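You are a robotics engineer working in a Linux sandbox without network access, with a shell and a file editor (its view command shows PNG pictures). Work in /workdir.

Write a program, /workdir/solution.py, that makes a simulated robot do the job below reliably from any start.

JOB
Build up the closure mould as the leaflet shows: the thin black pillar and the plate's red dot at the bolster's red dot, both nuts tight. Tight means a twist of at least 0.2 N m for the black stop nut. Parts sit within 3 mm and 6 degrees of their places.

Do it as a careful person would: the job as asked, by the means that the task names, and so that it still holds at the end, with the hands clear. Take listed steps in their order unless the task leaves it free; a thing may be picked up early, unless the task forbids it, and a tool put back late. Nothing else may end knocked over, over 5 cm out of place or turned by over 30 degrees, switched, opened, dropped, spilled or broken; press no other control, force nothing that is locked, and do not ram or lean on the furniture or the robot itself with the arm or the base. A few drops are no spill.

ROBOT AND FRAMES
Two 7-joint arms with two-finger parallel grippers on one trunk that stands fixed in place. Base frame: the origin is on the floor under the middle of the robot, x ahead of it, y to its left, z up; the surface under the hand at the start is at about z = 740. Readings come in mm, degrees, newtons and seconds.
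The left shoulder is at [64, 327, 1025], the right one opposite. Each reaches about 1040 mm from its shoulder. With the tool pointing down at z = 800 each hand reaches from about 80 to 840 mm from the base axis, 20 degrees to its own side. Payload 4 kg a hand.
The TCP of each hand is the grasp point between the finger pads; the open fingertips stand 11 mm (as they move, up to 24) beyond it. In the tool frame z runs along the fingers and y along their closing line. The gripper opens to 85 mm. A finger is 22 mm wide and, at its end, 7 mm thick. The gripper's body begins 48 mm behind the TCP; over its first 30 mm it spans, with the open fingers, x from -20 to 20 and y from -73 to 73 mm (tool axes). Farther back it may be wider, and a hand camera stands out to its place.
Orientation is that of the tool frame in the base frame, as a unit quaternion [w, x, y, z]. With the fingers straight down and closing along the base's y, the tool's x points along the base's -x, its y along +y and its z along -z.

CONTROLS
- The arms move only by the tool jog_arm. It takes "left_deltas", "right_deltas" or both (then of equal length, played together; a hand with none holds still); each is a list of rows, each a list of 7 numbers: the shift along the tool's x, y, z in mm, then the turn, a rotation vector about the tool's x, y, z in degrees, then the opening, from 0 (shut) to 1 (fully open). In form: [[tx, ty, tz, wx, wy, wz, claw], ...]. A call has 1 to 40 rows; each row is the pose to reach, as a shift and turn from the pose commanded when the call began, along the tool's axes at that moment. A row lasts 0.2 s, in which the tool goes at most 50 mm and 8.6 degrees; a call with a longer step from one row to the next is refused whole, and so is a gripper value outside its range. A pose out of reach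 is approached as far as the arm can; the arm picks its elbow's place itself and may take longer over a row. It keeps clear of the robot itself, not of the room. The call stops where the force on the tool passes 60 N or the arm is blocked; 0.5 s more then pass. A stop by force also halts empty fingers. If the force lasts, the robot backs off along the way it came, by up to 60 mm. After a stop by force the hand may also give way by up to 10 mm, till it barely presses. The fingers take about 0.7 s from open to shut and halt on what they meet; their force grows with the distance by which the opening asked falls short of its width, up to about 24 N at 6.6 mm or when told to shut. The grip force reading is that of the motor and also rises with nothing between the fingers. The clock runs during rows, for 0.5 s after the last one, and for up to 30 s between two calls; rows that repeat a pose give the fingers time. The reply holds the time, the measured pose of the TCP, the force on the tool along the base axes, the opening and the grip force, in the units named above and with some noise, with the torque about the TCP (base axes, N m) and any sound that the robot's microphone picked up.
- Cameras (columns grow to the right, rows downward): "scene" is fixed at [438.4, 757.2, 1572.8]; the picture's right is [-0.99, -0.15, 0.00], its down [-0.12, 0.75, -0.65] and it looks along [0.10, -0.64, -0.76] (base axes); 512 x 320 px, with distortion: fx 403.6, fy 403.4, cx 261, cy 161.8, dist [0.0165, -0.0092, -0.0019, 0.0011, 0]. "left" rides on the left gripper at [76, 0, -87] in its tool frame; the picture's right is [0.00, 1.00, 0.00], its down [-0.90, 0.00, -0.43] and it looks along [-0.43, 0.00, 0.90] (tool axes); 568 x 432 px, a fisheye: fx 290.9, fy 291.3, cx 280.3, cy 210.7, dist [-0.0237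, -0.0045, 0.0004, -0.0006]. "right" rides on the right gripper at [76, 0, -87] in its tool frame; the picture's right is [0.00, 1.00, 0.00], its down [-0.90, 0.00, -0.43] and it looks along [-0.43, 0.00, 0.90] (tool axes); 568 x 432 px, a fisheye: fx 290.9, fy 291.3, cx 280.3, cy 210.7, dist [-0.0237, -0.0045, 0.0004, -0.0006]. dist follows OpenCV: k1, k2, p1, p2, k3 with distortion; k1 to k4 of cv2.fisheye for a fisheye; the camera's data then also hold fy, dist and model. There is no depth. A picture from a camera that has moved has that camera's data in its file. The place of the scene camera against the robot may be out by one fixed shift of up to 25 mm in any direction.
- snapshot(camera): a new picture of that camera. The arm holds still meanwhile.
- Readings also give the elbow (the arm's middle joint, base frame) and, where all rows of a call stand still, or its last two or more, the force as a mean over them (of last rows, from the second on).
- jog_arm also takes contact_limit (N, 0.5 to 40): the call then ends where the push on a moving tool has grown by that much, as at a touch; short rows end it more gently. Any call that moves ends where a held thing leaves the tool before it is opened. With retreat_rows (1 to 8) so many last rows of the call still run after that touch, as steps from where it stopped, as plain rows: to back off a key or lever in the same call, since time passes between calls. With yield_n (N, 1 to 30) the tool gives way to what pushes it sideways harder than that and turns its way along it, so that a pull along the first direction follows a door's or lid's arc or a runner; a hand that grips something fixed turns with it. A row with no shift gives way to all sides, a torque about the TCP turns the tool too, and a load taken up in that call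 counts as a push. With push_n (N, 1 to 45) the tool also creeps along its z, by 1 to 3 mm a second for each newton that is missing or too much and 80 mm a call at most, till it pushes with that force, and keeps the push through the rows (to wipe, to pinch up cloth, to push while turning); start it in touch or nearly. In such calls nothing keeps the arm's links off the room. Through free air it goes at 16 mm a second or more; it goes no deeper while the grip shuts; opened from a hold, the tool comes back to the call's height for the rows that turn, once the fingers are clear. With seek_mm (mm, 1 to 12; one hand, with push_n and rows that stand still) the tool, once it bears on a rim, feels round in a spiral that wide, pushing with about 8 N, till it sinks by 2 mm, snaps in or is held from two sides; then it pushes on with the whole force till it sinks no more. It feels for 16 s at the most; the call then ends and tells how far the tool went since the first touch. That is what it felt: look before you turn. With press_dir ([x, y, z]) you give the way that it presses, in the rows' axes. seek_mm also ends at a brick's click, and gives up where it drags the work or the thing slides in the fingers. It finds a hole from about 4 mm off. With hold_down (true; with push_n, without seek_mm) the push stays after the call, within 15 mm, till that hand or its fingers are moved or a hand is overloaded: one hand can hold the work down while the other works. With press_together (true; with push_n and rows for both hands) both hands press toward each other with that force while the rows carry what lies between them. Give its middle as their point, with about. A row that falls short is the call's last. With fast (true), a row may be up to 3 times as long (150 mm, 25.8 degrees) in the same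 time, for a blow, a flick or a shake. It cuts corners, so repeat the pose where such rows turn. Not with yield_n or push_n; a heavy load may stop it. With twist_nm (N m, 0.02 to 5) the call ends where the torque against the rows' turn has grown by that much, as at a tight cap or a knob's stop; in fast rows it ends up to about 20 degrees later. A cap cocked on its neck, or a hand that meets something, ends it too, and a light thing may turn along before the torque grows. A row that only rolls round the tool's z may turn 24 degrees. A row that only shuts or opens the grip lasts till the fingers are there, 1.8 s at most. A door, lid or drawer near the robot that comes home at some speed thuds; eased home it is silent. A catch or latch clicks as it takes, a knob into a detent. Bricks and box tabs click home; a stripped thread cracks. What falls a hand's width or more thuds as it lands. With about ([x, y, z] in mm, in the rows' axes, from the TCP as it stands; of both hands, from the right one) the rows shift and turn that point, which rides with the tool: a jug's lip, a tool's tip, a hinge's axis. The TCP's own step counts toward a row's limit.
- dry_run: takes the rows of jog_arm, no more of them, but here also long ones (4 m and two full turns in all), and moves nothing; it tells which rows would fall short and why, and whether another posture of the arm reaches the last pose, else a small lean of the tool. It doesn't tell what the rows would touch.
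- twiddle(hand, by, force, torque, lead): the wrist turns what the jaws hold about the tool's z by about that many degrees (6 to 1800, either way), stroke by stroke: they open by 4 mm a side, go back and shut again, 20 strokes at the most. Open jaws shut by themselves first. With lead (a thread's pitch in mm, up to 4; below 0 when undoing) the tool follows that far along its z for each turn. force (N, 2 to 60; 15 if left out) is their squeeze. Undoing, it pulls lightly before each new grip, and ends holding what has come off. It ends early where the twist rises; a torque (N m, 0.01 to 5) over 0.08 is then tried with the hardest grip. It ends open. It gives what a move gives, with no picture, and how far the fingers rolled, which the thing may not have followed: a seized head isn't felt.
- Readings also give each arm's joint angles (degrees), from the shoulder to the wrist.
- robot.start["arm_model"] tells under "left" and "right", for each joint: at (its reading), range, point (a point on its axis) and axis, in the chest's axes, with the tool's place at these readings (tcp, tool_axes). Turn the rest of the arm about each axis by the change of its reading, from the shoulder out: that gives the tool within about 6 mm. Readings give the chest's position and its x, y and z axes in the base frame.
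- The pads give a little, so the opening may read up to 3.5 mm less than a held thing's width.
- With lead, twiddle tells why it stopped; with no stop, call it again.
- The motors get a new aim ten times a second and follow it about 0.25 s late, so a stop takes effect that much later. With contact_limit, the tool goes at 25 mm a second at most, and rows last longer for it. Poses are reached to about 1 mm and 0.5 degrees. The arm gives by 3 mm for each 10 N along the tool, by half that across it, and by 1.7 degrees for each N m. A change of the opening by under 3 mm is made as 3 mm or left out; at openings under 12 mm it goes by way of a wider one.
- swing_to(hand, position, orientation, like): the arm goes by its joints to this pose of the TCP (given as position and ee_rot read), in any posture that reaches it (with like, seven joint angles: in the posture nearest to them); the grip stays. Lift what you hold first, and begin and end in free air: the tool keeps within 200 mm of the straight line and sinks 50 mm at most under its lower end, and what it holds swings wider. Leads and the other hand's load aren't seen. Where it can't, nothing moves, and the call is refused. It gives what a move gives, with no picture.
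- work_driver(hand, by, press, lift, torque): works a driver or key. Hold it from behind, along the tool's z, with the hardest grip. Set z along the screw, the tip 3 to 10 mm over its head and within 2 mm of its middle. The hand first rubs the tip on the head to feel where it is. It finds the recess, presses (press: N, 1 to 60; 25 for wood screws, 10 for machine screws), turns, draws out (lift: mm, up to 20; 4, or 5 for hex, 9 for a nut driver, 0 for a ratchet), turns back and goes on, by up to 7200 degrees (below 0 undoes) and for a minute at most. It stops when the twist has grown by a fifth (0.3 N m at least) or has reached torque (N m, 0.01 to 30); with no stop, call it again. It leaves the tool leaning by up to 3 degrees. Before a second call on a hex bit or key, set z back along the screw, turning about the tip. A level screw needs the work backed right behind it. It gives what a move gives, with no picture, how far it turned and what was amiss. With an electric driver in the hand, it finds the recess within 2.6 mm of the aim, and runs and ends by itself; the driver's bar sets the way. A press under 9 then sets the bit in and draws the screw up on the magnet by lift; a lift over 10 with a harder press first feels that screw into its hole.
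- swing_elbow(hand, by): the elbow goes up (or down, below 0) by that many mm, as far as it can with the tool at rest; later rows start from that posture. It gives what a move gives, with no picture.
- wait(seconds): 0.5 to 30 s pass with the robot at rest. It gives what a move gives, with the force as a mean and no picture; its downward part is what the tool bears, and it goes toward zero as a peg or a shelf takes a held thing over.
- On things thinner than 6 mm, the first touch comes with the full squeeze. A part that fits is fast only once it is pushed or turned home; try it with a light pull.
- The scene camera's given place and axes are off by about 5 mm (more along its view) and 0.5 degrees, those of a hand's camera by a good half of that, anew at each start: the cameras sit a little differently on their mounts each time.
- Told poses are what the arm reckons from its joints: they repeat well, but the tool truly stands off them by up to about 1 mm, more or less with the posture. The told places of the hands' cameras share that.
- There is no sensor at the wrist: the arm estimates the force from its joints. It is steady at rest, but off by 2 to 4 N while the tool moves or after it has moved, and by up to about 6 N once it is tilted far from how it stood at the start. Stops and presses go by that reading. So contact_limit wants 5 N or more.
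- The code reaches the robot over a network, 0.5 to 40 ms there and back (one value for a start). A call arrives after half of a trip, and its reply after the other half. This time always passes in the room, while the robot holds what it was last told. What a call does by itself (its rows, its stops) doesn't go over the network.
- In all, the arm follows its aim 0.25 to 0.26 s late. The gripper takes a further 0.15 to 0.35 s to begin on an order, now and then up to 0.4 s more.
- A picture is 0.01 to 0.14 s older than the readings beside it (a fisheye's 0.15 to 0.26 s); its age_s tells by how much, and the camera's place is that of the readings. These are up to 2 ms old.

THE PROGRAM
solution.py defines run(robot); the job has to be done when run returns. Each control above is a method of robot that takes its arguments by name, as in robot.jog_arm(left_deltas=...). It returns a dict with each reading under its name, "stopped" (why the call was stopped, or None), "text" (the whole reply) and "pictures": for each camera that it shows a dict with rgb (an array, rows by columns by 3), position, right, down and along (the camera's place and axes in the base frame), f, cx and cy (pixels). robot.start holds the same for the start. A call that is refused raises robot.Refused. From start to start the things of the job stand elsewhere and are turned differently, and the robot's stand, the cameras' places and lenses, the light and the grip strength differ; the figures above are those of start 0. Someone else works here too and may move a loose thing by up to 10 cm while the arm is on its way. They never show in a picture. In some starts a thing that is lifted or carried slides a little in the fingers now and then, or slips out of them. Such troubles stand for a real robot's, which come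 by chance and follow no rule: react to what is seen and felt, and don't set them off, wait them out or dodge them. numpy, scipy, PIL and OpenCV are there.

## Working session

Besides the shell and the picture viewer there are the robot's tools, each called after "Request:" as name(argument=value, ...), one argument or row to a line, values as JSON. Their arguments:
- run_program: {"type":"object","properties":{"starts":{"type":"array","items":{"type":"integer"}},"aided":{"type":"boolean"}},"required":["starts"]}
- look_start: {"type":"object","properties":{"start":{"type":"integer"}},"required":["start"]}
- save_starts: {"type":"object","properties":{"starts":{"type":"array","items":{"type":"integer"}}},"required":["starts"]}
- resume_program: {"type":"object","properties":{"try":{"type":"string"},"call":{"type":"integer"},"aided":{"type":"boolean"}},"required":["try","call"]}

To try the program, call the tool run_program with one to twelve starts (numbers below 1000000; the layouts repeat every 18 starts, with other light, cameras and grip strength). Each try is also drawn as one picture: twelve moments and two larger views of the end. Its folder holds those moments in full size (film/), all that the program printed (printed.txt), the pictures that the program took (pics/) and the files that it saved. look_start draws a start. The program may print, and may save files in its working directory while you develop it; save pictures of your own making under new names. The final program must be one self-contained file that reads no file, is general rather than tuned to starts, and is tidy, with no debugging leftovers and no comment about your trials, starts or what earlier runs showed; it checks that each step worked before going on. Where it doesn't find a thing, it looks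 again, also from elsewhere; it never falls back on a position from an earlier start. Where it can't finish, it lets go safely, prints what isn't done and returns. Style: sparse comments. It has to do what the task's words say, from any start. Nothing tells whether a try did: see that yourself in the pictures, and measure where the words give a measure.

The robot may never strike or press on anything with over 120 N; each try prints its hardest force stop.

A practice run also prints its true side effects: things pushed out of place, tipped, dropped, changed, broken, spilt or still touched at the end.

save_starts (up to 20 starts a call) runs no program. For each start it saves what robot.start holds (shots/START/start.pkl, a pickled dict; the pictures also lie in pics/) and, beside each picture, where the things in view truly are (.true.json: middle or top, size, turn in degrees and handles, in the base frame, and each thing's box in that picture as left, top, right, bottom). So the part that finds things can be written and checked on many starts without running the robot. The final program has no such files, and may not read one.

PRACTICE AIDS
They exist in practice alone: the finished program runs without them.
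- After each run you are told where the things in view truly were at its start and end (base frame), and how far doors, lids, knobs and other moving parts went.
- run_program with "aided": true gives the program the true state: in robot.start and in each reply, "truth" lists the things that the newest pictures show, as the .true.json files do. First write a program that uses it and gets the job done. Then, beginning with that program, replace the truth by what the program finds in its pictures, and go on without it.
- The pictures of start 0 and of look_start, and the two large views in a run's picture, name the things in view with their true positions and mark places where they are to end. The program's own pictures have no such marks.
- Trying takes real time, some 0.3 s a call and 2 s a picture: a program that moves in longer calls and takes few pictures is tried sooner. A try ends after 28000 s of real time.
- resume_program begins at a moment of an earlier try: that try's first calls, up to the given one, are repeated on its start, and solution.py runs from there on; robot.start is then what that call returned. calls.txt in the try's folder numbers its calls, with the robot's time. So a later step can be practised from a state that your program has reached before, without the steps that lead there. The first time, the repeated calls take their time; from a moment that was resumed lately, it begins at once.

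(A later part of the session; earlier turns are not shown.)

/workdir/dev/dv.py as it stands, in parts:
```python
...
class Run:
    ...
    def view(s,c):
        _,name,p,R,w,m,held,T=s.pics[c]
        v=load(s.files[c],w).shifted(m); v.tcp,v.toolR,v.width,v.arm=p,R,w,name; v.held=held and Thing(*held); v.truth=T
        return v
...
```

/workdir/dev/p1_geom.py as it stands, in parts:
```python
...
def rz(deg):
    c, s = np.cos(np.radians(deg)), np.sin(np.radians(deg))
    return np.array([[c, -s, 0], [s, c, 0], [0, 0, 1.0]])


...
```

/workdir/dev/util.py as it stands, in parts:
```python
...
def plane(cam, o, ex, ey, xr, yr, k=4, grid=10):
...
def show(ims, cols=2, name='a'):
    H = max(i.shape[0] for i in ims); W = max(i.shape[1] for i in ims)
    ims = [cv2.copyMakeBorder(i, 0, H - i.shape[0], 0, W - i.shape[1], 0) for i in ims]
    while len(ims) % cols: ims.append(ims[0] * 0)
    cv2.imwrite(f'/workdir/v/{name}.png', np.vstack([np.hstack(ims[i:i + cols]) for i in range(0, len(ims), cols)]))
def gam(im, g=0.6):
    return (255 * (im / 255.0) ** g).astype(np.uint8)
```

View /workdir/start0/pics/000_scene.png

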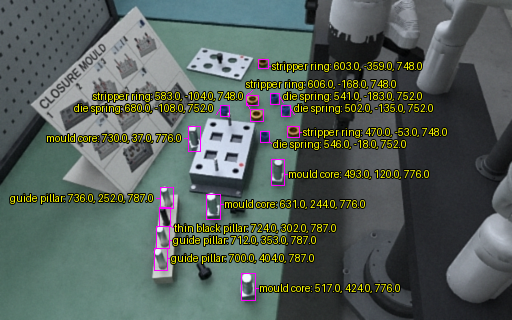

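View /workdir/runs/008_start3/film.png

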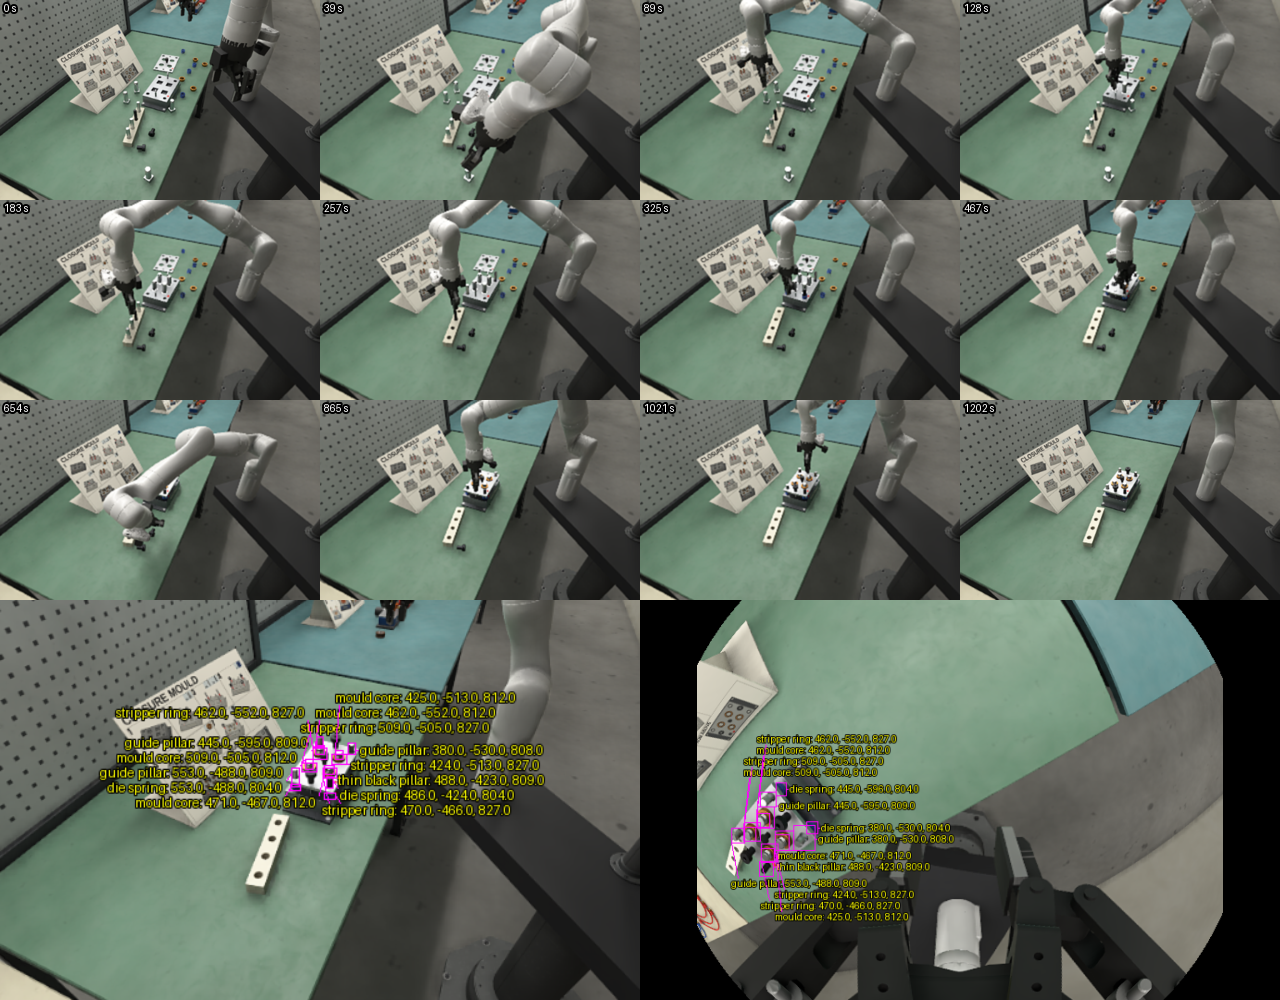

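```bash
cd /workdir; grep -v '    mv' runs/008_start3/log.txt | cut -c1-220 | tail -75; wc -l runs/008_start3/calls.txt
```

```text
[256 528s]   short by wiggle 3.13
[258 546s]   short by seek 2.84
[259 548s]   route [ 0.    0.    0.   22.23]
[261 549s]   in hand ring [ 0.62  0.29 -0.43] [0.   1.16 0.  ] 0.46 true err [-2.8  0.4 -0.2]
[261 549s]   mould [-1.11  0.17  1.2 ] 0.14 0.37
[263 554s]   short by straight 2.94
[265 558s]   short by wiggle 2.84
[267 576s]   short by seek 2.72
[271 582s]   placed ring [-0.11 -0.48 -0.44] [ 0.05 -0.09  0.  ] 0.6 true err [-1.9  1.2 -2.8]
[271 582s] MOVE ring right [ 311.   -581.85  748.03] to [ 461.57 -551.81  815.04] cost 1.83 final True pick -75.0 [ 0. 12.  0.] put -74.98 [-0. 12.  0.]
[271 582s]   route [50.    0.    0.   50.15]
[273 586s]   seen ring [ 0.5   0.35 -0.01] 0.53 true err [-0.5 -0.5  0. ]
[277 592s]   route [80.    0.    0.   22.84]
[279 595s]   in hand ring [0.44 0.5  0.16] [-0.01  0.    0.  ] 0.43 true err [-0.3  0.4  0.1]
[279 595s]   mould [-0.24  0.55  0.91] -0.1 0.37
[281 600s]   short by straight 3.15
[283 604s]   short by wiggle 3.12
[284 621s]   short by seek 1.8
[287 625s]   placed ring [-0.44  0.37  2.11] [-0.07  0.    0.  ] 0.54 true err [-0.7  0.7 -3.1]
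[287 625s] MOVE ring right [ 291.74 -478.32  747.97] to [ 423.37 -513.64  815.04] cost 2.01 final True pick -60.0 [ 0. 12.  0.] put -29.98 [ 0. 12.  0.]
[287 625s]   route [25.    0.    0.16 24.59]
[289 628s]   seen ring [ 0.12  0.26 -0.03] 0.5 true err [-1.1 -0.1 -0.1]
[293 634s]   route [80.    0.    0.55 22.51]
[295 637s]   in hand ring [0.72 0.59 0.44] [ 0.02 -0.23 -0.  ] 0.47 true err [-1.2  0.3  0.3]
[295 637s]   mould [-0.63  0.26  1.13] -0.01 0.31
[297 642s]   short by straight 3.09
[299 646s]   short by wiggle 2.16
[302 649s]   placed ring [-0.27  0.47  2.06] [ 0.08 -0.07  0.  ] 0.6 true err [-1.3 -0.4 -2.8]
[302 649s] MOVE nut right [ 605.79 -277.46  753.97] to [ 631.68 -517.8   740.  ] cost 4.12 final False pick 51.8 [ 0. 36. -0.] put 75.02 [ -0. -54.  -0.]
[302 649s]   route [ 0.    0.    0.69 29.41]
[304 654s]   seen nut [-0.53 -1.04 -0.17] 0.78 true err 
[310 663s]   route [50.    0.    0.86 40.02]
[312 668s]   in hand nut [ 0.87 -0.6  -0.95] [ 0.01 -0.09 -0.  ] 0.75 true err 
[316 675s] MOVE nut right [ 632.11 -517.54  756.85] to [ 522.34 -452.79  821.04] cost 0.0 final True pick -14.98 [ 0.  0. -0.] put -14.98 [ 0.  0. -0.]
[316 675s]   route [25.    0.    0.49 25.88]
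[318 679s]   seen nut [-1.    0.64 -0.1 ] 0.74 true err 
[322 686s]   route [120.     0.     0.    74.66]
[324 689s]   in hand nut [ 1.06  0.55 -0.46] [ 0.05  0.16 -0.  ] 0.88 true err 
[324 689s]   mould [-1.8  -0.04  0.92] 0.18 0.46
[326 693s]   short by 10.99
[328 729s]   text twiddle fingers rolled: 540.0 | strokes: 4
[328 729s]   twiddled [ 522.9 -452.4  875.6] 42.0 None [  14.7   39.6   48.5   96.1  -34.1   59.8 -149.8]
[330 774s]   text twiddle fingers rolled: 540.0 | strokes: 4
[330 774s]   twiddled [ 523.5 -452.5  874.3] 42.0 None [  16.    40.1   50.3   96.6  -35.3   59.6 -148.9]
[332 819s]   text twiddle fingers rolled: 540.0 | strokes: 4
[332 819s]   twiddled [ 523.8 -452.3  873. ] 42.0 None [  16.6   40.8   51.2   96.5  -35.8   59.9 -148.6]
[334 865s]   text twiddle fingers rolled: 540.0 | strokes: 4
[334 865s]   twiddled [ 523.3 -452.4  871.8] 42.0 None [  17.1   41.3   51.8   96.3  -35.9   60.3 -148.5]
[336 938s]   text twiddle fingers rolled: 402.0 | strokes: 8 | stopped: the twist at the wrist rose to the torque asked for
[336 938s]   twiddled [ 523.2 -451.9  873. ] 41.6 the twist at the wrist rose to the torque asked for [ -2.2  33.7  18.7  95.6 -12.2  52.3 -42.9]
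[340 942s]   placed nut [1.44 1.89 1.12] [-0.17 -0.15  0.  ] 0.7 true err 
[340 942s] MOVE nut right [ 676.17 -219.32  754.02] to [ 557.43 -295.06  740.  ] cost 3.54 final False pick -26.12 [  0. -36.  -0.] put 75.02 [ 0. 54. -0.]
[340 942s]   route [ 0.    0.    0.48 64.76]
[342 946s]   seen nut [-0.34  0.27 -0.01] 0.8 true err 
[346 953s]   route [ 0.    0.    0.9  33.25]
[348 958s]   in hand nut [ 1.12 -0.43  0.01] [ 0.02 -0.65 -0.  ] 0.65 true err 
[352 966s] MOVE nut right [ 557.59 -295.33  756.85] to [ 409.25 -565.97  821.04] cost 0.0 final True pick 0.02 [0. 0. 0.] put -29.98 [0. 0. 0.]
[352 966s]   route [ 0.    0.    0.06 62.97]
[354 970s]   seen nut [-0.44  0.33 -0.08] 0.66 true err 
[358 977s]   route [120.     0.     0.24  53.08]
[360 981s]   in hand nut [ 1.02  0.73 -0.36] [ 0.07  0.12 -0.  ] 0.91 true err 
[360 981s]   mould [-0.9   0.62  0.73] -0.03 0.37
[362 985s]   short by 11.5
[364 1021s]   text twiddle fingers rolled: 540.0 | strokes: 4
[364 1021s]   twiddled [ 410.3 -566.   875.7] 41.6 None [   2.4   36.1   55.9  106.9  -36.2   57.1 -140.9]
[366 1067s]   text twiddle fingers rolled: 540.0 | strokes: 4
[366 1067s]   twiddled [ 410.  -565.7  874.2] 41.6 None [   3.2   36.7   57.1  107.3  -37.3   57.1 -139.5]
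[368 1112s]   text twiddle fingers rolled: 540.0 | strokes: 4
[368 1112s]   twiddled [ 410.5 -565.7  873.4] 41.6 None [   3.4   36.8   57.6  107.7  -38.    56.8 -138.5]
[370 1168s]   text twiddle fingers rolled: 540.0 | strokes: 5
[370 1168s]   twiddled [ 410.7 -565.9  872.1] 42.0 None [   3.9   37.2   58.1  107.7  -38.3   56.8 -138.5]
[372 1196s]   text twiddle fingers rolled: 115.0 | strokes: 3 | stopped: the twist at the wrist rose to the torque asked for
[372 1196s]   twiddled [ 410.2 -566.3  872.4] 42.0 the twist at the wrist rose to the torque asked for [-17.1  28.3  24.4 107.  -15.9  47.6 -34.9]
[376 1199s]   placed nut [0.71 1.32 1.88] [-0.15  0.17  0.  ] 0.82 true err 
[376 1199s]   route [ 0.    0.    0.73 68.98]
377 runs/008_start3/calls.txt
```

```bash
cd /workdir; grep -v '    mv' runs/008_start3/log.txt | grep -v route | cut -c1-170 | head -95
```

```text
[28 66s] calibrated right [-0.47  0.35  2.22  0.15 -0.05  0.02] [ 465.79 -509.38  740.04] -134.98 0.7
[28 66s] leaflet [ 651.1  -627.03  741.64] -140.5 0.63
[28 66s]   rack [0.98 0.02 0.01 0.01]
[28 66s]   pillars [0.53 0.65 0.71 0.66]
[28 66s]   found spring 0.93/0.88(237,-632) 0.95/0.71(162,-867) 0.97/0.53(172,-683) 0.91/0.59(372,-449)
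[28 66s]   found ring 0.99/0.85(106,-666) 0.96/0.78(292,-478) 0.80/0.79(134,-739) 0.79/0.73(311,-582)
[28 66s]   found core 0.75/0.84(689,-90) 0.75/0.78(587,-577) 0.80/0.71(659,-519) 0.70/0.64(468,-377) 0.59/0.28(883,-590) 0.57/0.23(668,-817)
[28 66s]   found nut 0.83/0.84(606,-277) 0.73/0.74(676,-219)
[28 66s] MOVE core right [ 658.59 -518.55  776.14] to [ 470.02 -466.95  776.04] cost 0.01 final True pick -8.09 [ 0.  0. -0.] put -14.98 [ 0.  0. -0.]
[30 89s]   seen core [-0.42 -0.16  0.  ] 0.58 true err [-1.8 -0.7  0.1]
[36 100s]   in hand core [1.25 0.07 0.21] [-0.09 -0.93  0.62] 0.67 true err [-2.2  0.   0.1]
[36 100s]   mould [-0.03  0.29  0.52] 0.03 0.77
[38 103s]   short by straight 12.98
[39 106s]   short by wiggle -0.13
[42 110s]   placed core [0.27 0.43 1.38] [ 0.5  -0.5  -0.18] 0.66 true err [-1.   0.3  0.6]
[42 110s] MOVE core right [ 586.72 -577.21  776.32] to [ 508.22 -505.12  776.04] cost 0.02 final True pick -11.38 [ 0.  0. -0.] put -44.98 [0. 0. 0.]
[44 112s]   seen core [-0.12  0.07 -0.  ] 0.64 true err [-1.4 -0.1  0.3]
[50 122s]   in hand core [-0.32  0.62  0.15] [0.1  0.5  0.35] 0.66 true err [-0.8  0.5  0.3]
[50 122s]   mould [-0.    0.58  0.57] -0.08 0.68
[52 126s]   short by straight -0.13
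[55 130s]   placed core [ 0.23 -0.12  0.67] [ 0.17 -0.38  0.41] 0.53 true err [-0.8  0.4  0.6]
[55 130s] MOVE core right [ 468.07 -377.21  776.15] to [ 461.57 -551.81  776.04] cost 0.11 final True pick -35.03 [0. 0. 0.] put 0.02 [ 0.  0. -0.]
[57 132s]   seen core [-0.4   0.91  0.07] 0.55 true err [-1.3  0.7  0.2]
[63 143s]   in hand core [0.47 0.25 0.62] [ 0.02 -0.04 -0.03] 0.72 true err [-1.5  0.1  1.2]
[63 143s]   mould [-0.33  0.27  0.99] 0.06 0.65
[65 146s]   short by straight 12.71
[66 149s]   short by wiggle -1.29
[69 153s]   placed core [ 0.55  0.27 -0.11] [ 0.29 -0.17 -0.02] 0.5 true err [-1.7 -0.5  1. ]
[69 153s] MOVE core right [689.07 -89.75 776.01] to [ 423.37 -513.64  776.04] cost 0.33 final True pick 32.83 [0. 0. 0.] put -44.98 [0. 0. 0.]
[71 157s]   seen core [-0.61 -0.54 -0.  ] 0.76 true err [-1.5 -0.3  0. ]
[77 171s]   in hand core [-0.53  0.7   0.31] [0.25 0.48 0.24] 0.54 true err [-1.7  0.1  0.3]
[77 171s]   mould [-0.04  0.47  0.45] 0.11 0.66
[80 176s]   short by straight 0.12
[83 179s]   placed core [-0.26 -0.25 -0.28] [-0.32 -0.17 -0.33] 0.62 true err [-1.7 -0.2  0.5]
[83 179s] MOVE pillar right [ 680.85 -319.59  787.69] to [ 552.05 -488.13  766.54] cost 0.0 final True pick -0.0 [-0.12  0.42  0.  ] put -14.98 [ 0. -0. -0.]
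[85 183s]   seen pillar [-0.86  0.07 -0.  ] 0.57 true err [-2.  -0.5  0.7]
[93 196s]   in hand pillar [-0.23  0.45  0.11] [ 0.01  0.07 -0.  ] 0.67 true err [-2.4 -0.2  0.7]
[93 196s]   mould [-0.31  0.2   0.76] -0.02 0.56
[95 200s]   short by straight 0.11
[98 204s]   placed pillar [0.23 0.89 0.08] [ 0.37 -0.47 -0.  ] 0.63 true err [-1.3  0.1  0.8]
[98 204s] MOVE pillar right [ 624.88 -406.76  787.75] to [ 444.61 -595.65  766.54] cost 0.01 final True pick -15.0 [ 0.18 -0.06 -0.  ] put -29.98 [ 0. -0.  0.]
[100 207s]   seen pillar [-0.52  0.26  0.02] 0.64 true err [-1.6  0.5  0.8]
[106 218s]   in hand pillar [0.14 0.32 0.13] [-0.08  0.03  0.  ] 0.71 true err [-2.2  0.   0.2]
[106 218s]   mould [-0.38  0.68  0.78] 0.29 0.54
[108 223s]   short by straight 0.19
[111 226s]   placed pillar [-0.89 -0.51 -0.02] [-0.36  0.01  0.  ] 0.6 true err [-1.3 -0.1  0.8]
[111 226s] MOVE pillar right [ 708.89 -275.9   787.68] to [ 379.54 -530.62  766.54] cost 0.39 final True pick 0.0 [-0.06  0.31 -0.  ] put -29.98 [-0.  0. -0.]
[113 230s]   seen pillar [-0.32 -0.17 -0.01] 0.61 true err [-2.4 -0.1  0.7]
[119 242s]   in hand pillar [-0.11  0.65  0.12] [ 0.05 -0.12  0.  ] 0.65 true err [-1.4  0.2  0.7]
[119 242s]   mould [0.12 0.56 0.59] 0.06 0.7
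[123 248s]   short by straight 0.47
[126 252s]   placed pillar [0.12 0.47 0.85] [ 0.45 -0.35 -0.  ] 0.62 true err [-1.3 -0.2  0.6]
[126 252s] MOVE thin pillar right [ 653.06 -363.09  787.53] to [ 486.97 -423.1   766.54] cost 0.01 final True pick 0.0 [ 0.01 -0.09 -0.  ] put -14.98 [ 0. -0. -0.]
[128 255s]   seen thin pillar [-0.18 -0.03 -0.03] 0.56 true err [-1.1 -0.1  0.5]
[134 265s]   in hand thin pillar [ 0.82  0.27 -0.17] [-0.06 -0.4   0.  ] 0.52 true err [-2.1  0.6 -0.3]
[134 265s]   mould [-0.23  0.41  0.99] 0.13 0.75
[136 270s]   short by straight -0.59
[139 273s]   placed thin pillar [-0.22 -0.31 -1.15] [-0.3  -0.08 -0.  ] 0.57 true err [-1.5  0.4  1. ]
[139 273s] MOVE spring right [ 162.   -866.61  751.53] to [ 486.97 -423.1   792.04] cost 0.33 final True pick -75.0 [0. 0. 0.] put -89.98 [ 0.  0. -0.]
[141 277s]   seen spring [ 0.01  0.79 -0.03] 0.56 true err [-1.   1.2 -0.5]
[147 290s]   in hand spring [ 0.6   0.47 -0.18] [ 0.05 -0.12 -0.  ] 0.4 true err [-0.1  1.9 -1.4]
[147 290s]   mould [0.08 0.43 0.99] 0.08 0.67
[151 299s]   short by straight -1.1
[154 303s]   placed spring [-0.58 -0.35 -2.81] [ 0.1  -0.12  0.  ] 0.92 true err [-0.1  1.4  0.5]
[154 303s] MOVE spring right [ 172.05 -683.29  751.52] to [ 552.05 -488.13  792.04] cost 0.86 final True pick -75.0 [0. 0. 0.] put 0.02 [ 0.  0. -0.]
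[156 307s]   seen spring [ 0.28  0.75 -0.04] 0.52 true err [-0.7  0.5 -0.5]
[162 319s]   in hand spring [1.39 0.19 0.42] [-0.04 -0.33  0.  ] 0.7 true err [-2.9 -0.7 -1. ]
[162 319s]   mould [-0.61  0.3   0.37] 0.22 0.42
[164 325s]   short by straight -0.02
[167 329s]   placed spring [-0.13 -0.32 -1.24] [ 0.22  0.26 -0.  ] 0.86 true err [-2.6  0.5 -0.1]
[167 329s] MOVE spring right [ 236.61 -631.63  751.54] to [ 444.61 -595.65  792.04] cost 0.87 final True pick -60.0 [ 0. 12.  0.] put -59.98 [ 0. 12. -0.]
[169 333s]   seen spring [ 0.22  1.25 -0.04] 0.55 true err [-1.2  1.6 -0.5]
[175 343s]   in hand spring [ 1.4   0.86 -0.36] [ 0.06 -0.17 -0.  ] 0.65 true err [-1.7  2.1 -1.5]
[175 343s]   mould [-0.18  0.78  0.93] 0.03 0.55
[177 350s]   short by straight -1.52
[180 353s]   placed spring [-0.3   0.11 -0.95] [ 0.18  0.1  -0.  ] 0.8 true err [-1.5  1.1  0.5]
[180 353s] MOVE spring right [ 372.03 -449.42  751.52] to [ 379.54 -530.62  792.04] cost 2.89 final True pick -30.0 [ 0. 12.  0.] put 30.02 [ 0. 12. -0.]
[182 356s]   seen spring [-0.99  0.91 -0.05] 0.57 true err [-2.   0.5 -0.5]
[188 367s]   in hand spring [ 1.21 -0.09 -0.68] [-0.04 -0.25 -0.  ] 0.68 true err [-2.9 -1.4 -1.2]
[188 367s]   mould [0.23 0.14 1.27] -0.02 0.69
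[190 374s]   short by straight -1.93
[193 378s]   placed spring [-0.66 -0.19 -0.57] [ 0.1   0.19 -0.  ] 0.75 true err [-1.2 -0.4  0.8]
[193 378s] MOVE plate right [ 321.95 -780.85  763.84] to [ 465.79 -509.38  817.04] cost 0.38 final True pick -38.85 [0. 0. 0.] put -44.98 [0. 0. 0.]
[195 381s]   seen plate [-0.06  0.84  0.91] 0.79 true err 
[201 392s]   in hand plate [-0.63  0.84  0.32] [0.17 0.19 0.18] 0.58 true err 
[201 392s]   mould [-0.11  0.19  0.09] -0.06 0.38
[203 397s]   short by straight 5.54
[205 401s]   short by wiggle 4.44
[207 420s]   short by seek 2.54
[210 423s]   in hand plate [-0.02  0.23  3.11] [0.18 0.12 0.29] 0.52 true err 
[210 423s]   mould [-0.03  0.26 -0.22] 0.16 0.29
[212 428s]   short by straight 6.07
[214 432s]   short by wiggle 4.95
[215 439s]   short by seek 2.06
[218 443s]   placed plate [ 0.87 -0.07  5.91] [-0.04 -0.01 -0.11] 0.83 true err 
```

```bash
cd /workdir; grep -n -B6 -A14 DROPPED runs/008_start2/log.txt | cut -c1-230; grep -B4 -A3 DROPPED runs/008_start5/log.txt | cut -c1-230; ls runs/008_start2/pics | tail -60 | grep png | tr '\n' ' '
```

```text
127-[94 219s]     mv l 4  to [739.9 223.2 874.4] err [-0.1  0.2 -0.7] [ 0.1 -0.1 -0. ] F [-0.7 -0.4  1.1] w 28.1 q [ 13  52  12  59 -13  58  14] 
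128-[95 222s]     mv l 10 {'contact_limit': 9} to [739.9 223.2 830.3] err [ 0.2  0.3 -1. ] [ 0.1 -0.1 -0. ] F [-0.3  0.3  0. ] w 28.1 q [ 13  54  11  62 -13  53  14] 
129-[96 223s]     mv l 2  to [740.  223.3 830. ] err [0.2 0.1 0.5] [-0.3  0.1  0.1] F [0.2 0.4 1.4] w 16.1 q [ 13  54  11  62 -13  53  14] 
130-[97 225s]     mv l 6  to [740.  223.3 880.2] err [-0.  -0.3  0. ] [-0.2  0.2  0. ] F [-0.2  0.3 -1.6] w 16.1 q [ 13  51  11  58 -12  59  14] 
131-[97 225s]   route [25.    0.    0.36 27.13]
132-[98 227s]     mv l 10  to [733.9  45.6 900.7] err [ 1.1 21.4  3.4] [0.5 0.1 2.1] F [-0.3  0.   1. ] w 0.0 q [ 23  57   9  42 -10  70  11] stopped in row 7 (left hand): the held thing left the tool; the commanded pose is now th
133:[98 227s] DROPPED pillar [  -5.63 -156.37   73.59]
134-[99 228s]     mv l 6  to [735.   67.  954.1] err [-0.2  0.2  0.1] [-0.3 -0.1  0.1] F [ 0.7 -0.2  0.3] w 0.0 q [23 56  9 36 -9 78 10] 
135-[99 228s] MOVE pillar left [721.48 376.68 787.74] to [735.89  43.99 766.46] cost 1.07 final True pick -0.01 [  0.12 -11.91  -0.  ] put -30.3 [ -0. -12.  -0.]
136-[99 228s]   route [ 0.    0.    0.53 98.68]
137-[100 232s]     mv l 12  to [718.8 376.6 904.3] err [-0.4  0.3  0.1] [ 0.  -0.  -0.2] F [ 0.2 -0.9  0.2] w 46.0 q [  1  46  12  65 -12  58  12] 
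138-[101 232s]   seen pillar [ 0.09  0.26 -0.03] 0.82 true err [-0.4 -1.1  0.7]
139-[102 233s]     mv l 5  to [718.8 376.9 874.3] err [ 0.2 -0.2  0.1] [0.2 0.1 0.3] F [ 0.4  0.1 -0.3] w 28.1 q [  2  48  14  67 -14  54  13] 
140-[103 236s]     mv l 10 {'contact_limit': 9} to [718.8 376.9 830.3] err [-0.3  0.5 -0.2] [0.2 0.1 0.3] F [-0.4  0.7  0.4] w 28.1 q [  2  51  13  70 -14  49  14] 
141-[104 237s]     mv l 2  to [718.7 377.1 830.2] err [-0.1  0.3 -0. ] [0.  0.  0.2] F [-0.3  0.7  0.6] w 16.1 q [  2  51  13  70 -14  49  14] 
142-[105 239s]     mv l 6  to [718.7 377.2 880.2] err [-0.3  0.3  0.8] [0.  0.  0.2] F [-0.1 -0.7 -0.9] w 16.1 q [  2  47  13  67 -13  55  12] 
143-[105 239s]   route [80.   0.   0.7 53.3]
144-[106 244s]     mv l 20  to [733.3  45.4 900.5] err [-0.7 -0.1  0.6] [-0.2 -0.1 -0. ] F [-0.4 -0.8 -1.8] w 16.1 q [ 25  58   8  41 -10  70  12] 
145-[107 244s]   in hand pillar [-0.07  0.49 -0.18] [-0.08  0.08 -0.  ] 0.73 true err [-0.9 -0.7  0.4]
146-[107 244s]   mould [-0.5   0.35  0.36] -0.07 0.64
147-[108 245s]     mv l 3  to [733.1  46.1 882. ] err [-1.2 -0.1  0.2] [-0.2 -0.2  0. ] F [-0.8 -0.5 -1.9] w 16.1 q [ 25  58   8  44 -10  67  12] 
[82 204s]     mv l 5  to [688.   32.5 857. ] err [-0.3 -0.3 -0.2] [-0.4 -0.1 -0.1] F [-0.3 -0.1  0.3] w 34.0 q [26 65  4 32 -4 83 20] 
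[83 206s]     mv l 11 {'contact_limit': 9} to [688.   32.5 808.1] err [-0.5 -0.1 -0.1] [-0.3 -0.  -0.1] F [-0.5 -0.5  1.4] w 34.0 q [26 67  4 36 -4 77 20] 
[84 208s]     mv l 2  to [687.9  32.5 808. ] err [-0.3  0.   0.1] [-0.3 -0.1 -0.1] F [-0.4 -0.5  1.7] w 21.6 q [26 67  4 36 -4 77 20] 
[85 210s]     mv l 6  to [687.8  32.5 858.1] err [-0.1  0.   0.2] [-0.1  0.2 -0.1] F [-0.5 -0.7 -1.5] w 0.0 q [26 65  4 31 -4 84 20] stopped in row 6 (left hand): the held thing left the tool; the commanded pose is now the measure
[85 210s] DROPPED core [-0.56 -0.33 50.2 ]
[86 212s]     mv l 6  to [687.7  32.5 908.3] err [ 0.  -0.3 -0.3] [-0.  -0.  -0.1] F [ 0.3 -0.9 -1.3] w 0.0 q [26 65  4 23 -4 93 19] 
[86 212s] MOVE core left [688.05  32.52 775.97] to [512.27 -11.66 775.98] cost 0.83 final True pick -43.29 [0. 0. 0.] put -29.83 [0. 0. 0.]
[86 212s]   route [ 0.    0.    0.95 91.87]
231_left.png 233_left.png 235_left.png 237_left.png 240_right.png 243_right.png 245_right.png 247_right.png 249_right.png 251_right.png 255_left.png 257_left.png 259_left.png 261_left.png 263_left.png 265_left.png 268_right.png 270_right.png 273_right.png 275_right.png 279_left.png 281_left.png 283_left.png 285_left.png 288_right.png 290_right.png 292_right.png 294_right.png 297_right.png 299_right.png 
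```

```bash
cd /workdir/dev; cat > t15.py <<'EOF'
from dv import *
r=Run('008_start2')
cs=sorted(r.pics); print(cs)
for c,tag,ts in r.notes:
    if tag=='stock': print(c,[(t.kind,np.round(t.middle).tolist()) for t in ts])
ims=[]
for c in [c for c in cs if 228<c<252][:9]:
    v=r.view(c); ims.append(v.rgb[...,::-1].astype(np.uint8))
show(ims,3)
EOF
python t15.py
```

```text
[4, 6, 8, 10, 13, 15, 17, 19, 21, 23, 25, 27, 29, 32, 34, 36, 38, 44, 49, 51, 57, 62, 65, 71, 76, 79, 85, 91, 93, 101, 107, 113, 115, 117, 119, 121, 123, 126, 128, 130, 132, 134, 136, 139, 141, 143, 145, 147, 149, 152, 154, 156, 158, 161, 163, 165, 167, 170, 172, 174, 176, 178, 180, 183, 189, 195, 197, 199, 201, 203, 206, 208, 210, 212, 214, 216, 219, 221, 223, 225, 227, 229, 232, 234, 236, 238, 241, 243, 245, 247, 250, 252, 254, 256, 258, 260]
36 [('leaflet', [941.0, 54.0, 870.0]), ('rack', [732.0, 300.0, 755.0]), ('bolster', [689.0, -32.0, 787.0]), ('plate', [754.0, -308.0, 765.0]), ('thin pillar', [735.0, 273.0, 788.0]), ('pillar', [729.0, 325.0, 788.0]), ('pillar', [743.0, 222.0, 788.0]), ('pillar', [721.0, 377.0, 788.0]), ('spring', [595.0, -186.0, 752.0]), ('spring', [675.0, -466.0, 752.0]), ('spring', [551.0, -22.0, 752.0]), ('spring', [970.0, -233.0, 752.0]), ('ring', [579.0, -239.0, 748.0]), ('ring', [644.0, -251.0, 748.0]), ('ring', [618.0, -402.0, 748.0]), ('ring', [624.0, -320.0, 748.0]), ('core', [574.0, 440.0, 776.0]), ('core', [634.0, 161.0, 776.0]), ('core', [803.0, 53.0, 776.0]), ('core', [603.0, 21.0, 776.0]), ('nut', [635.0, 332.0, 754.0]), ('nut', [555.0, 127.0, 754.0])]
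136 [('leaflet', [941.0, 54.0, 870.0]), ('rack', [732.0, 300.0, 756.0]), ('bolster', [689.0, -32.0, 787.0]), ('core', [663.0, 1.0, 812.0]), ('core', [717.0, 1.0, 812.0]), ('core', [716.0, -65.0, 812.0]), ('core', [662.0, -65.0, 812.0]), ('pillar', [736.0, 44.0, 808.0]), ('plate', [754.0, -308.0, 765.0]), ('thin pillar', [735.0, 274.0, 788.0]), ('pillar', [729.0, 325.0, 788.0]), ('spring', [595.0, -186.0, 752.0]), ('spring', [675.0, -466.0, 752.0]), ('spring', [969.0, -233.0, 752.0]), ('spring', [551.0, -22.0, 752.0]), ('ring', [579.0, -239.0, 748.0]), ('ring', [618.0, -402.0, 748.0]), ('ring', [644.0, -251.0, 748.0]), ('ring', [624.0, -320.0, 748.0]), ('nut', [634.0, 331.0, 754.0]), ('nut', [556.0, 124.0, 754.0])]
158 [('leaflet', [941.0, 54.0, 870.0]), ('rack', [732.0, 300.0, 755.0]), ('bolster', [689.0, -32.0, 787.0]), ('core', [663.0, 1.0, 812.0]), ('core', [717.0, 1.0, 812.0]), ('core', [716.0, -65.0, 812.0]), ('core', [662.0, -65.0, 812.0]), ('pillar', [736.0, 44.0, 808.0]), ('plate', [754.0, -308.0, 766.0]), ('thin pillar', [736.0, 274.0, 788.0]), ('pillar', [729.0, 325.0, 788.0]), ('spring', [595.0, -186.0, 752.0]), ('spring', [675.0, -466.0, 752.0]), ('spring', [970.0, -233.0, 752.0]), ('spring', [551.0, -22.0, 752.0]), ('ring', [578.0, -239.0, 748.0]), ('ring', [618.0, -402.0, 748.0]), ('ring', [624.0, -320.0, 748.0]), ('ring', [644.0, -251.0, 748.0]), ('nut', [635.0, 332.0, 754.0]), ('nut', [556.0, 124.0, 754.0])]
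180 [('leaflet', [941.0, 54.0, 870.0]), ('rack', [732.0, 300.0, 755.0]), ('bolster', [689.0, -32.0, 787.0]), ('core', [663.0, 1.0, 812.0]), ('core', [717.0, 1.0, 812.0]), ('core', [716.0, -65.0, 812.0]), ('core', [662.0, -65.0, 812.0]), ('pillar', [736.0, 44.0, 808.0]), ('plate', [754.0, -308.0, 766.0]), ('thin pillar', [736.0, 274.0, 788.0]), ('pillar', [729.0, 325.0, 788.0]), ('spring', [552.0, -22.0, 752.0]), ('spring', [595.0, -186.0, 752.0]), ('spring', [675.0, -466.0, 752.0]), ('spring', [970.0, -233.0, 752.0]), ('ring', [578.0, -239.0, 748.0]), ('ring', [644.0, -251.0, 748.0]), ('ring', [624.0, -320.0, 748.0]), ('ring', [618.0, -403.0, 748.0]), ('nut', [556.0, 124.0, 754.0]), ('nut', [634.0, 332.0, 754.0])]
216 [('leaflet', [941.0, 54.0, 870.0]), ('rack', [732.0, 300.0, 756.0]), ('bolster', [689.0, -32.0, 787.0]), ('core', [663.0, 1.0, 812.0]), ('core', [717.0, 1.0, 812.0]), ('core', [716.0, -65.0, 812.0]), ('core', [662.0, -65.0, 812.0]), ('pillar', [736.0, 44.0, 808.0]), ('pillar', [735.0, -108.0, 808.0]), ('plate', [754.0, -308.0, 765.0]), ('thin pillar', [735.0, 274.0, 788.0]), ('spring', [595.0, -186.0, 752.0]), ('spring', [675.0, -466.0, 752.0]), ('spring', [969.0, -233.0, 752.0]), ('spring', [551.0, -22.0, 752.0]), ('ring', [579.0, -239.0, 748.0]), ('ring', [644.0, -251.0, 748.0]), ('ring', [619.0, -402.0, 748.0]), ('ring', [624.0, -320.0, 748.0]), ('nut', [635.0, 331.0, 754.0]), ('nut', [556.0, 124.0, 754.0])]
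238 [('leaflet', [941.0, 54.0, 870.0]), ('rack', [732.0, 299.0, 755.0]), ('bolster', [689.0, -32.0, 787.0]), ('core', [663.0, 1.0, 812.0]), ('core', [717.0, 1.0, 812.0]), ('core', [716.0, -65.0, 812.0]), ('core', [662.0, -65.0, 812.0]), ('pillar', [736.0, 44.0, 808.0]), ('pillar', [735.0, -108.0, 808.0]), ('plate', [754.0, -309.0, 766.0]), ('thin pillar', [736.0, 274.0, 788.0]), ('spring', [595.0, -186.0, 752.0]), ('spring', [675.0, -466.0, 752.0]), ('spring', [552.0, -22.0, 752.0]), ('spring', [970.0, -233.0, 752.0]), ('ring', [644.0, -251.0, 748.0]), ('ring', [579.0, -239.0, 748.0]), ('ring', [624.0, -320.0, 748.0]), ('ring', [618.0, -402.0, 748.0]), ('nut', [556.0, 124.0, 754.0]), ('nut', [635.0, 332.0, 754.0])]
260 [('leaflet', [941.0, 54.0, 870.0]), ('rack', [732.0, 299.0, 755.0]), ('bolster', [689.0, -32.0, 787.0]), ('core', [663.0, 1.0, 812.0]), ('core', [717.0, 1.0, 812.0]), ('core', [716.0, -65.0, 812.0]), ('core', [662.0, -65.0, 812.0]), ('pillar', [736.0, 44.0, 808.0]), ('pillar', [735.0, -108.0, 808.0]), ('plate', [754.0, -309.0, 767.0]), ('thin pillar', [736.0, 274.0, 788.0]), ('spring', [595.0, -186.0, 752.0]), ('spring', [552.0, -22.0, 752.0]), ('spring', [675.0, -466.0, 752.0]), ('spring', [970.0, -233.0, 752.0]), ('ring', [644.0, -251.0, 748.0]), ('ring', [579.0, -239.0, 748.0]), ('ring', [618.0, -403.0, 748.0]), ('ring', [624.0, -320.0, 748.0]), ('nut', [556.0, 124.0, 754.0]), ('nut', [635.0, 332.0, 754.0])]
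```

View /workdir/v/a.png

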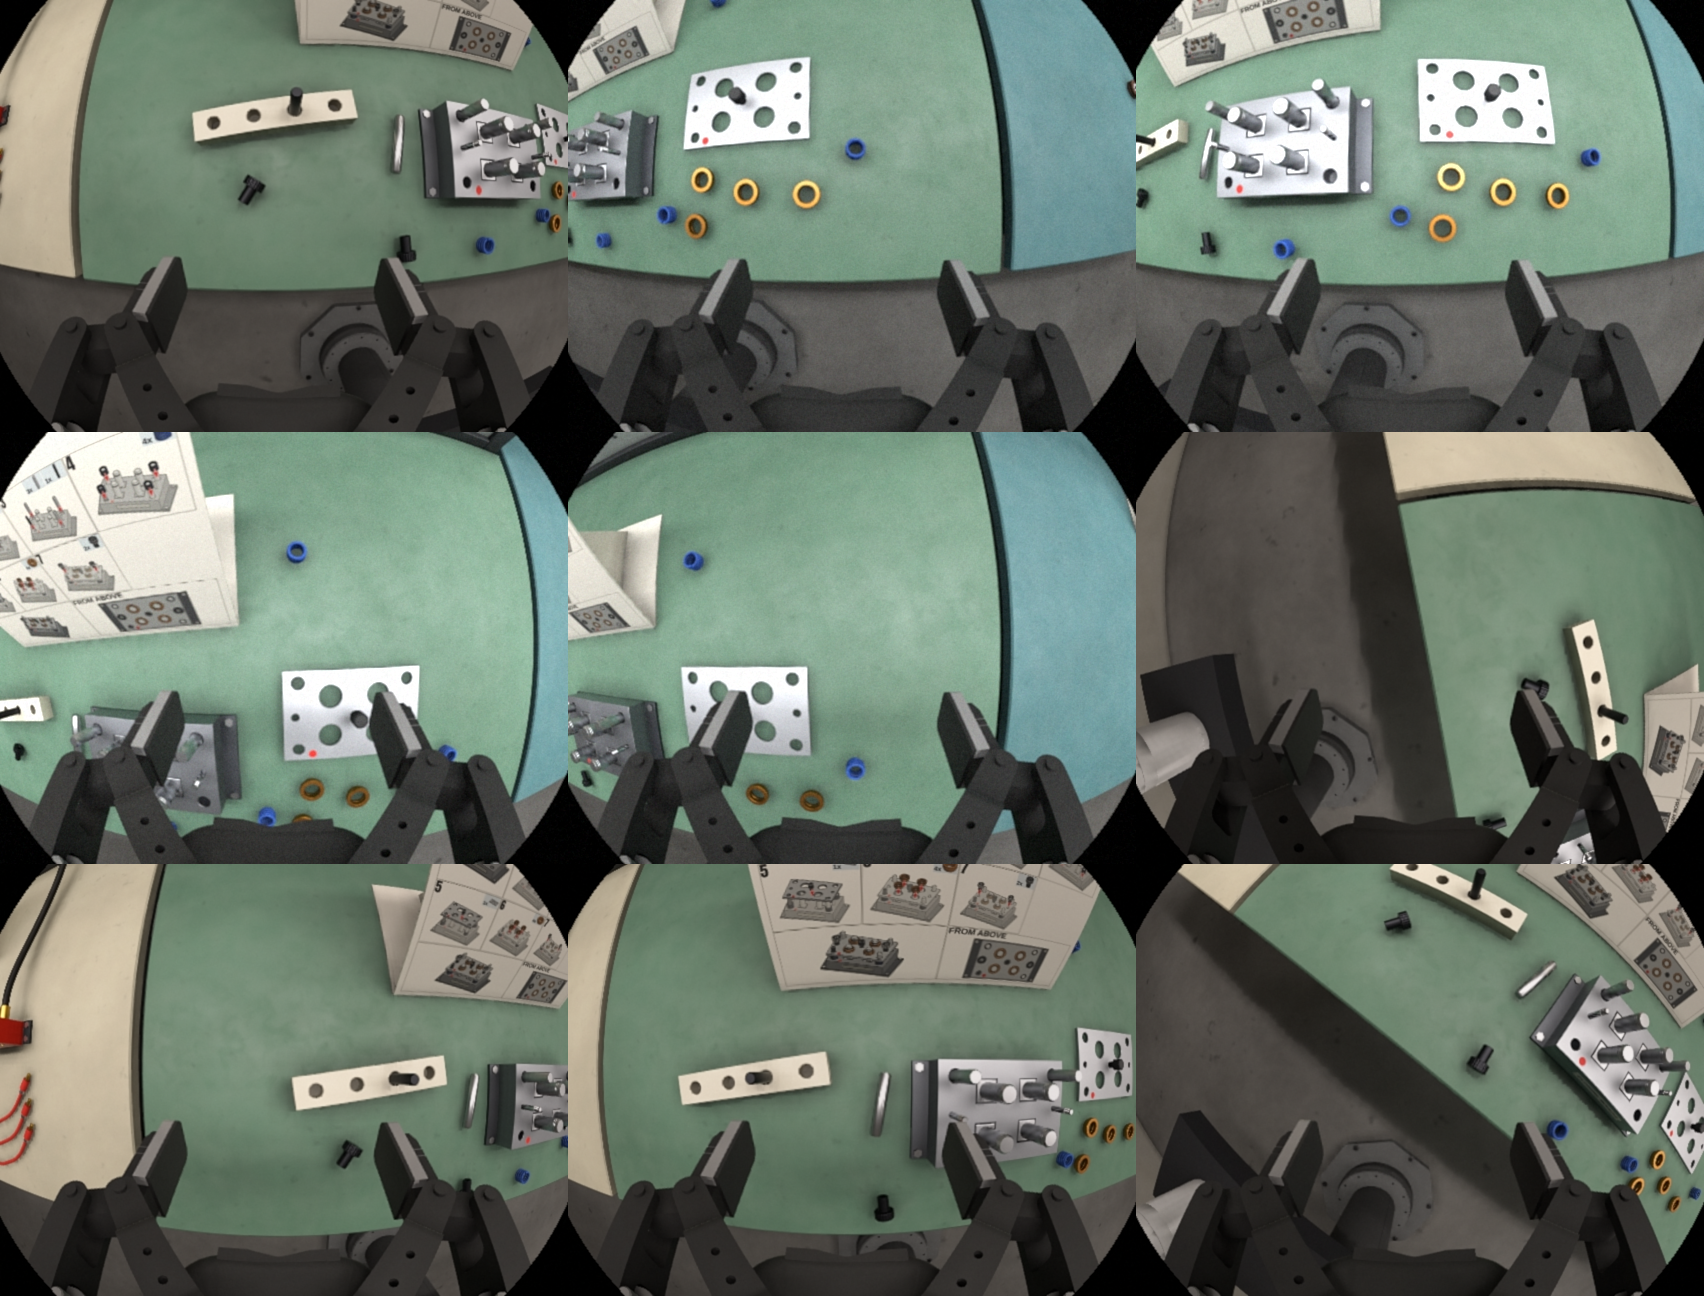

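```bash
cd /workdir/dev; cat > t15.py <<'EOF'
from dv import *
r=Run('008_start2')
ims=[]
for c in (229,247,250):
    v=r.view(c); ims.append(plane(v,[699,131,748],[1,0,0],[0,1,0],(-60,60),(-35,35),k=5,grid=0).clip(0,255).astype(np.uint8))
L=[t for c,tag,ts in r.notes if tag=='stock' for t in ts if t.kind=='leaflet'][0]
for c in (236,238,243):
    v=r.view(c); ims.append(plane(v,L.p*[1,1,0]+[0,0,740],rz(L.yaw)[:,0],rz(L.yaw)[:,1],(-300,300),(-30,320),k=1,grid=10).clip(0,255).astype(np.uint8))
for c in (91,107):
    v=r.view(c); ims.append(cv2.resize(gam(v.rgb[130:370,160:400,::-1],.7),None,fx=2.5,fy=2.5,interpolation=cv2.INTER_CUBIC)[:350])
    ims.append(cv2.resize(gam(v.rgb[130:370,160:400,::-1],.7),None,fx=2.5,fy=2.5,interpolation=cv2.INTER_CUBIC)[250:])
show(ims,3)
EOF
python t15.py
```

```text
(no output)
```

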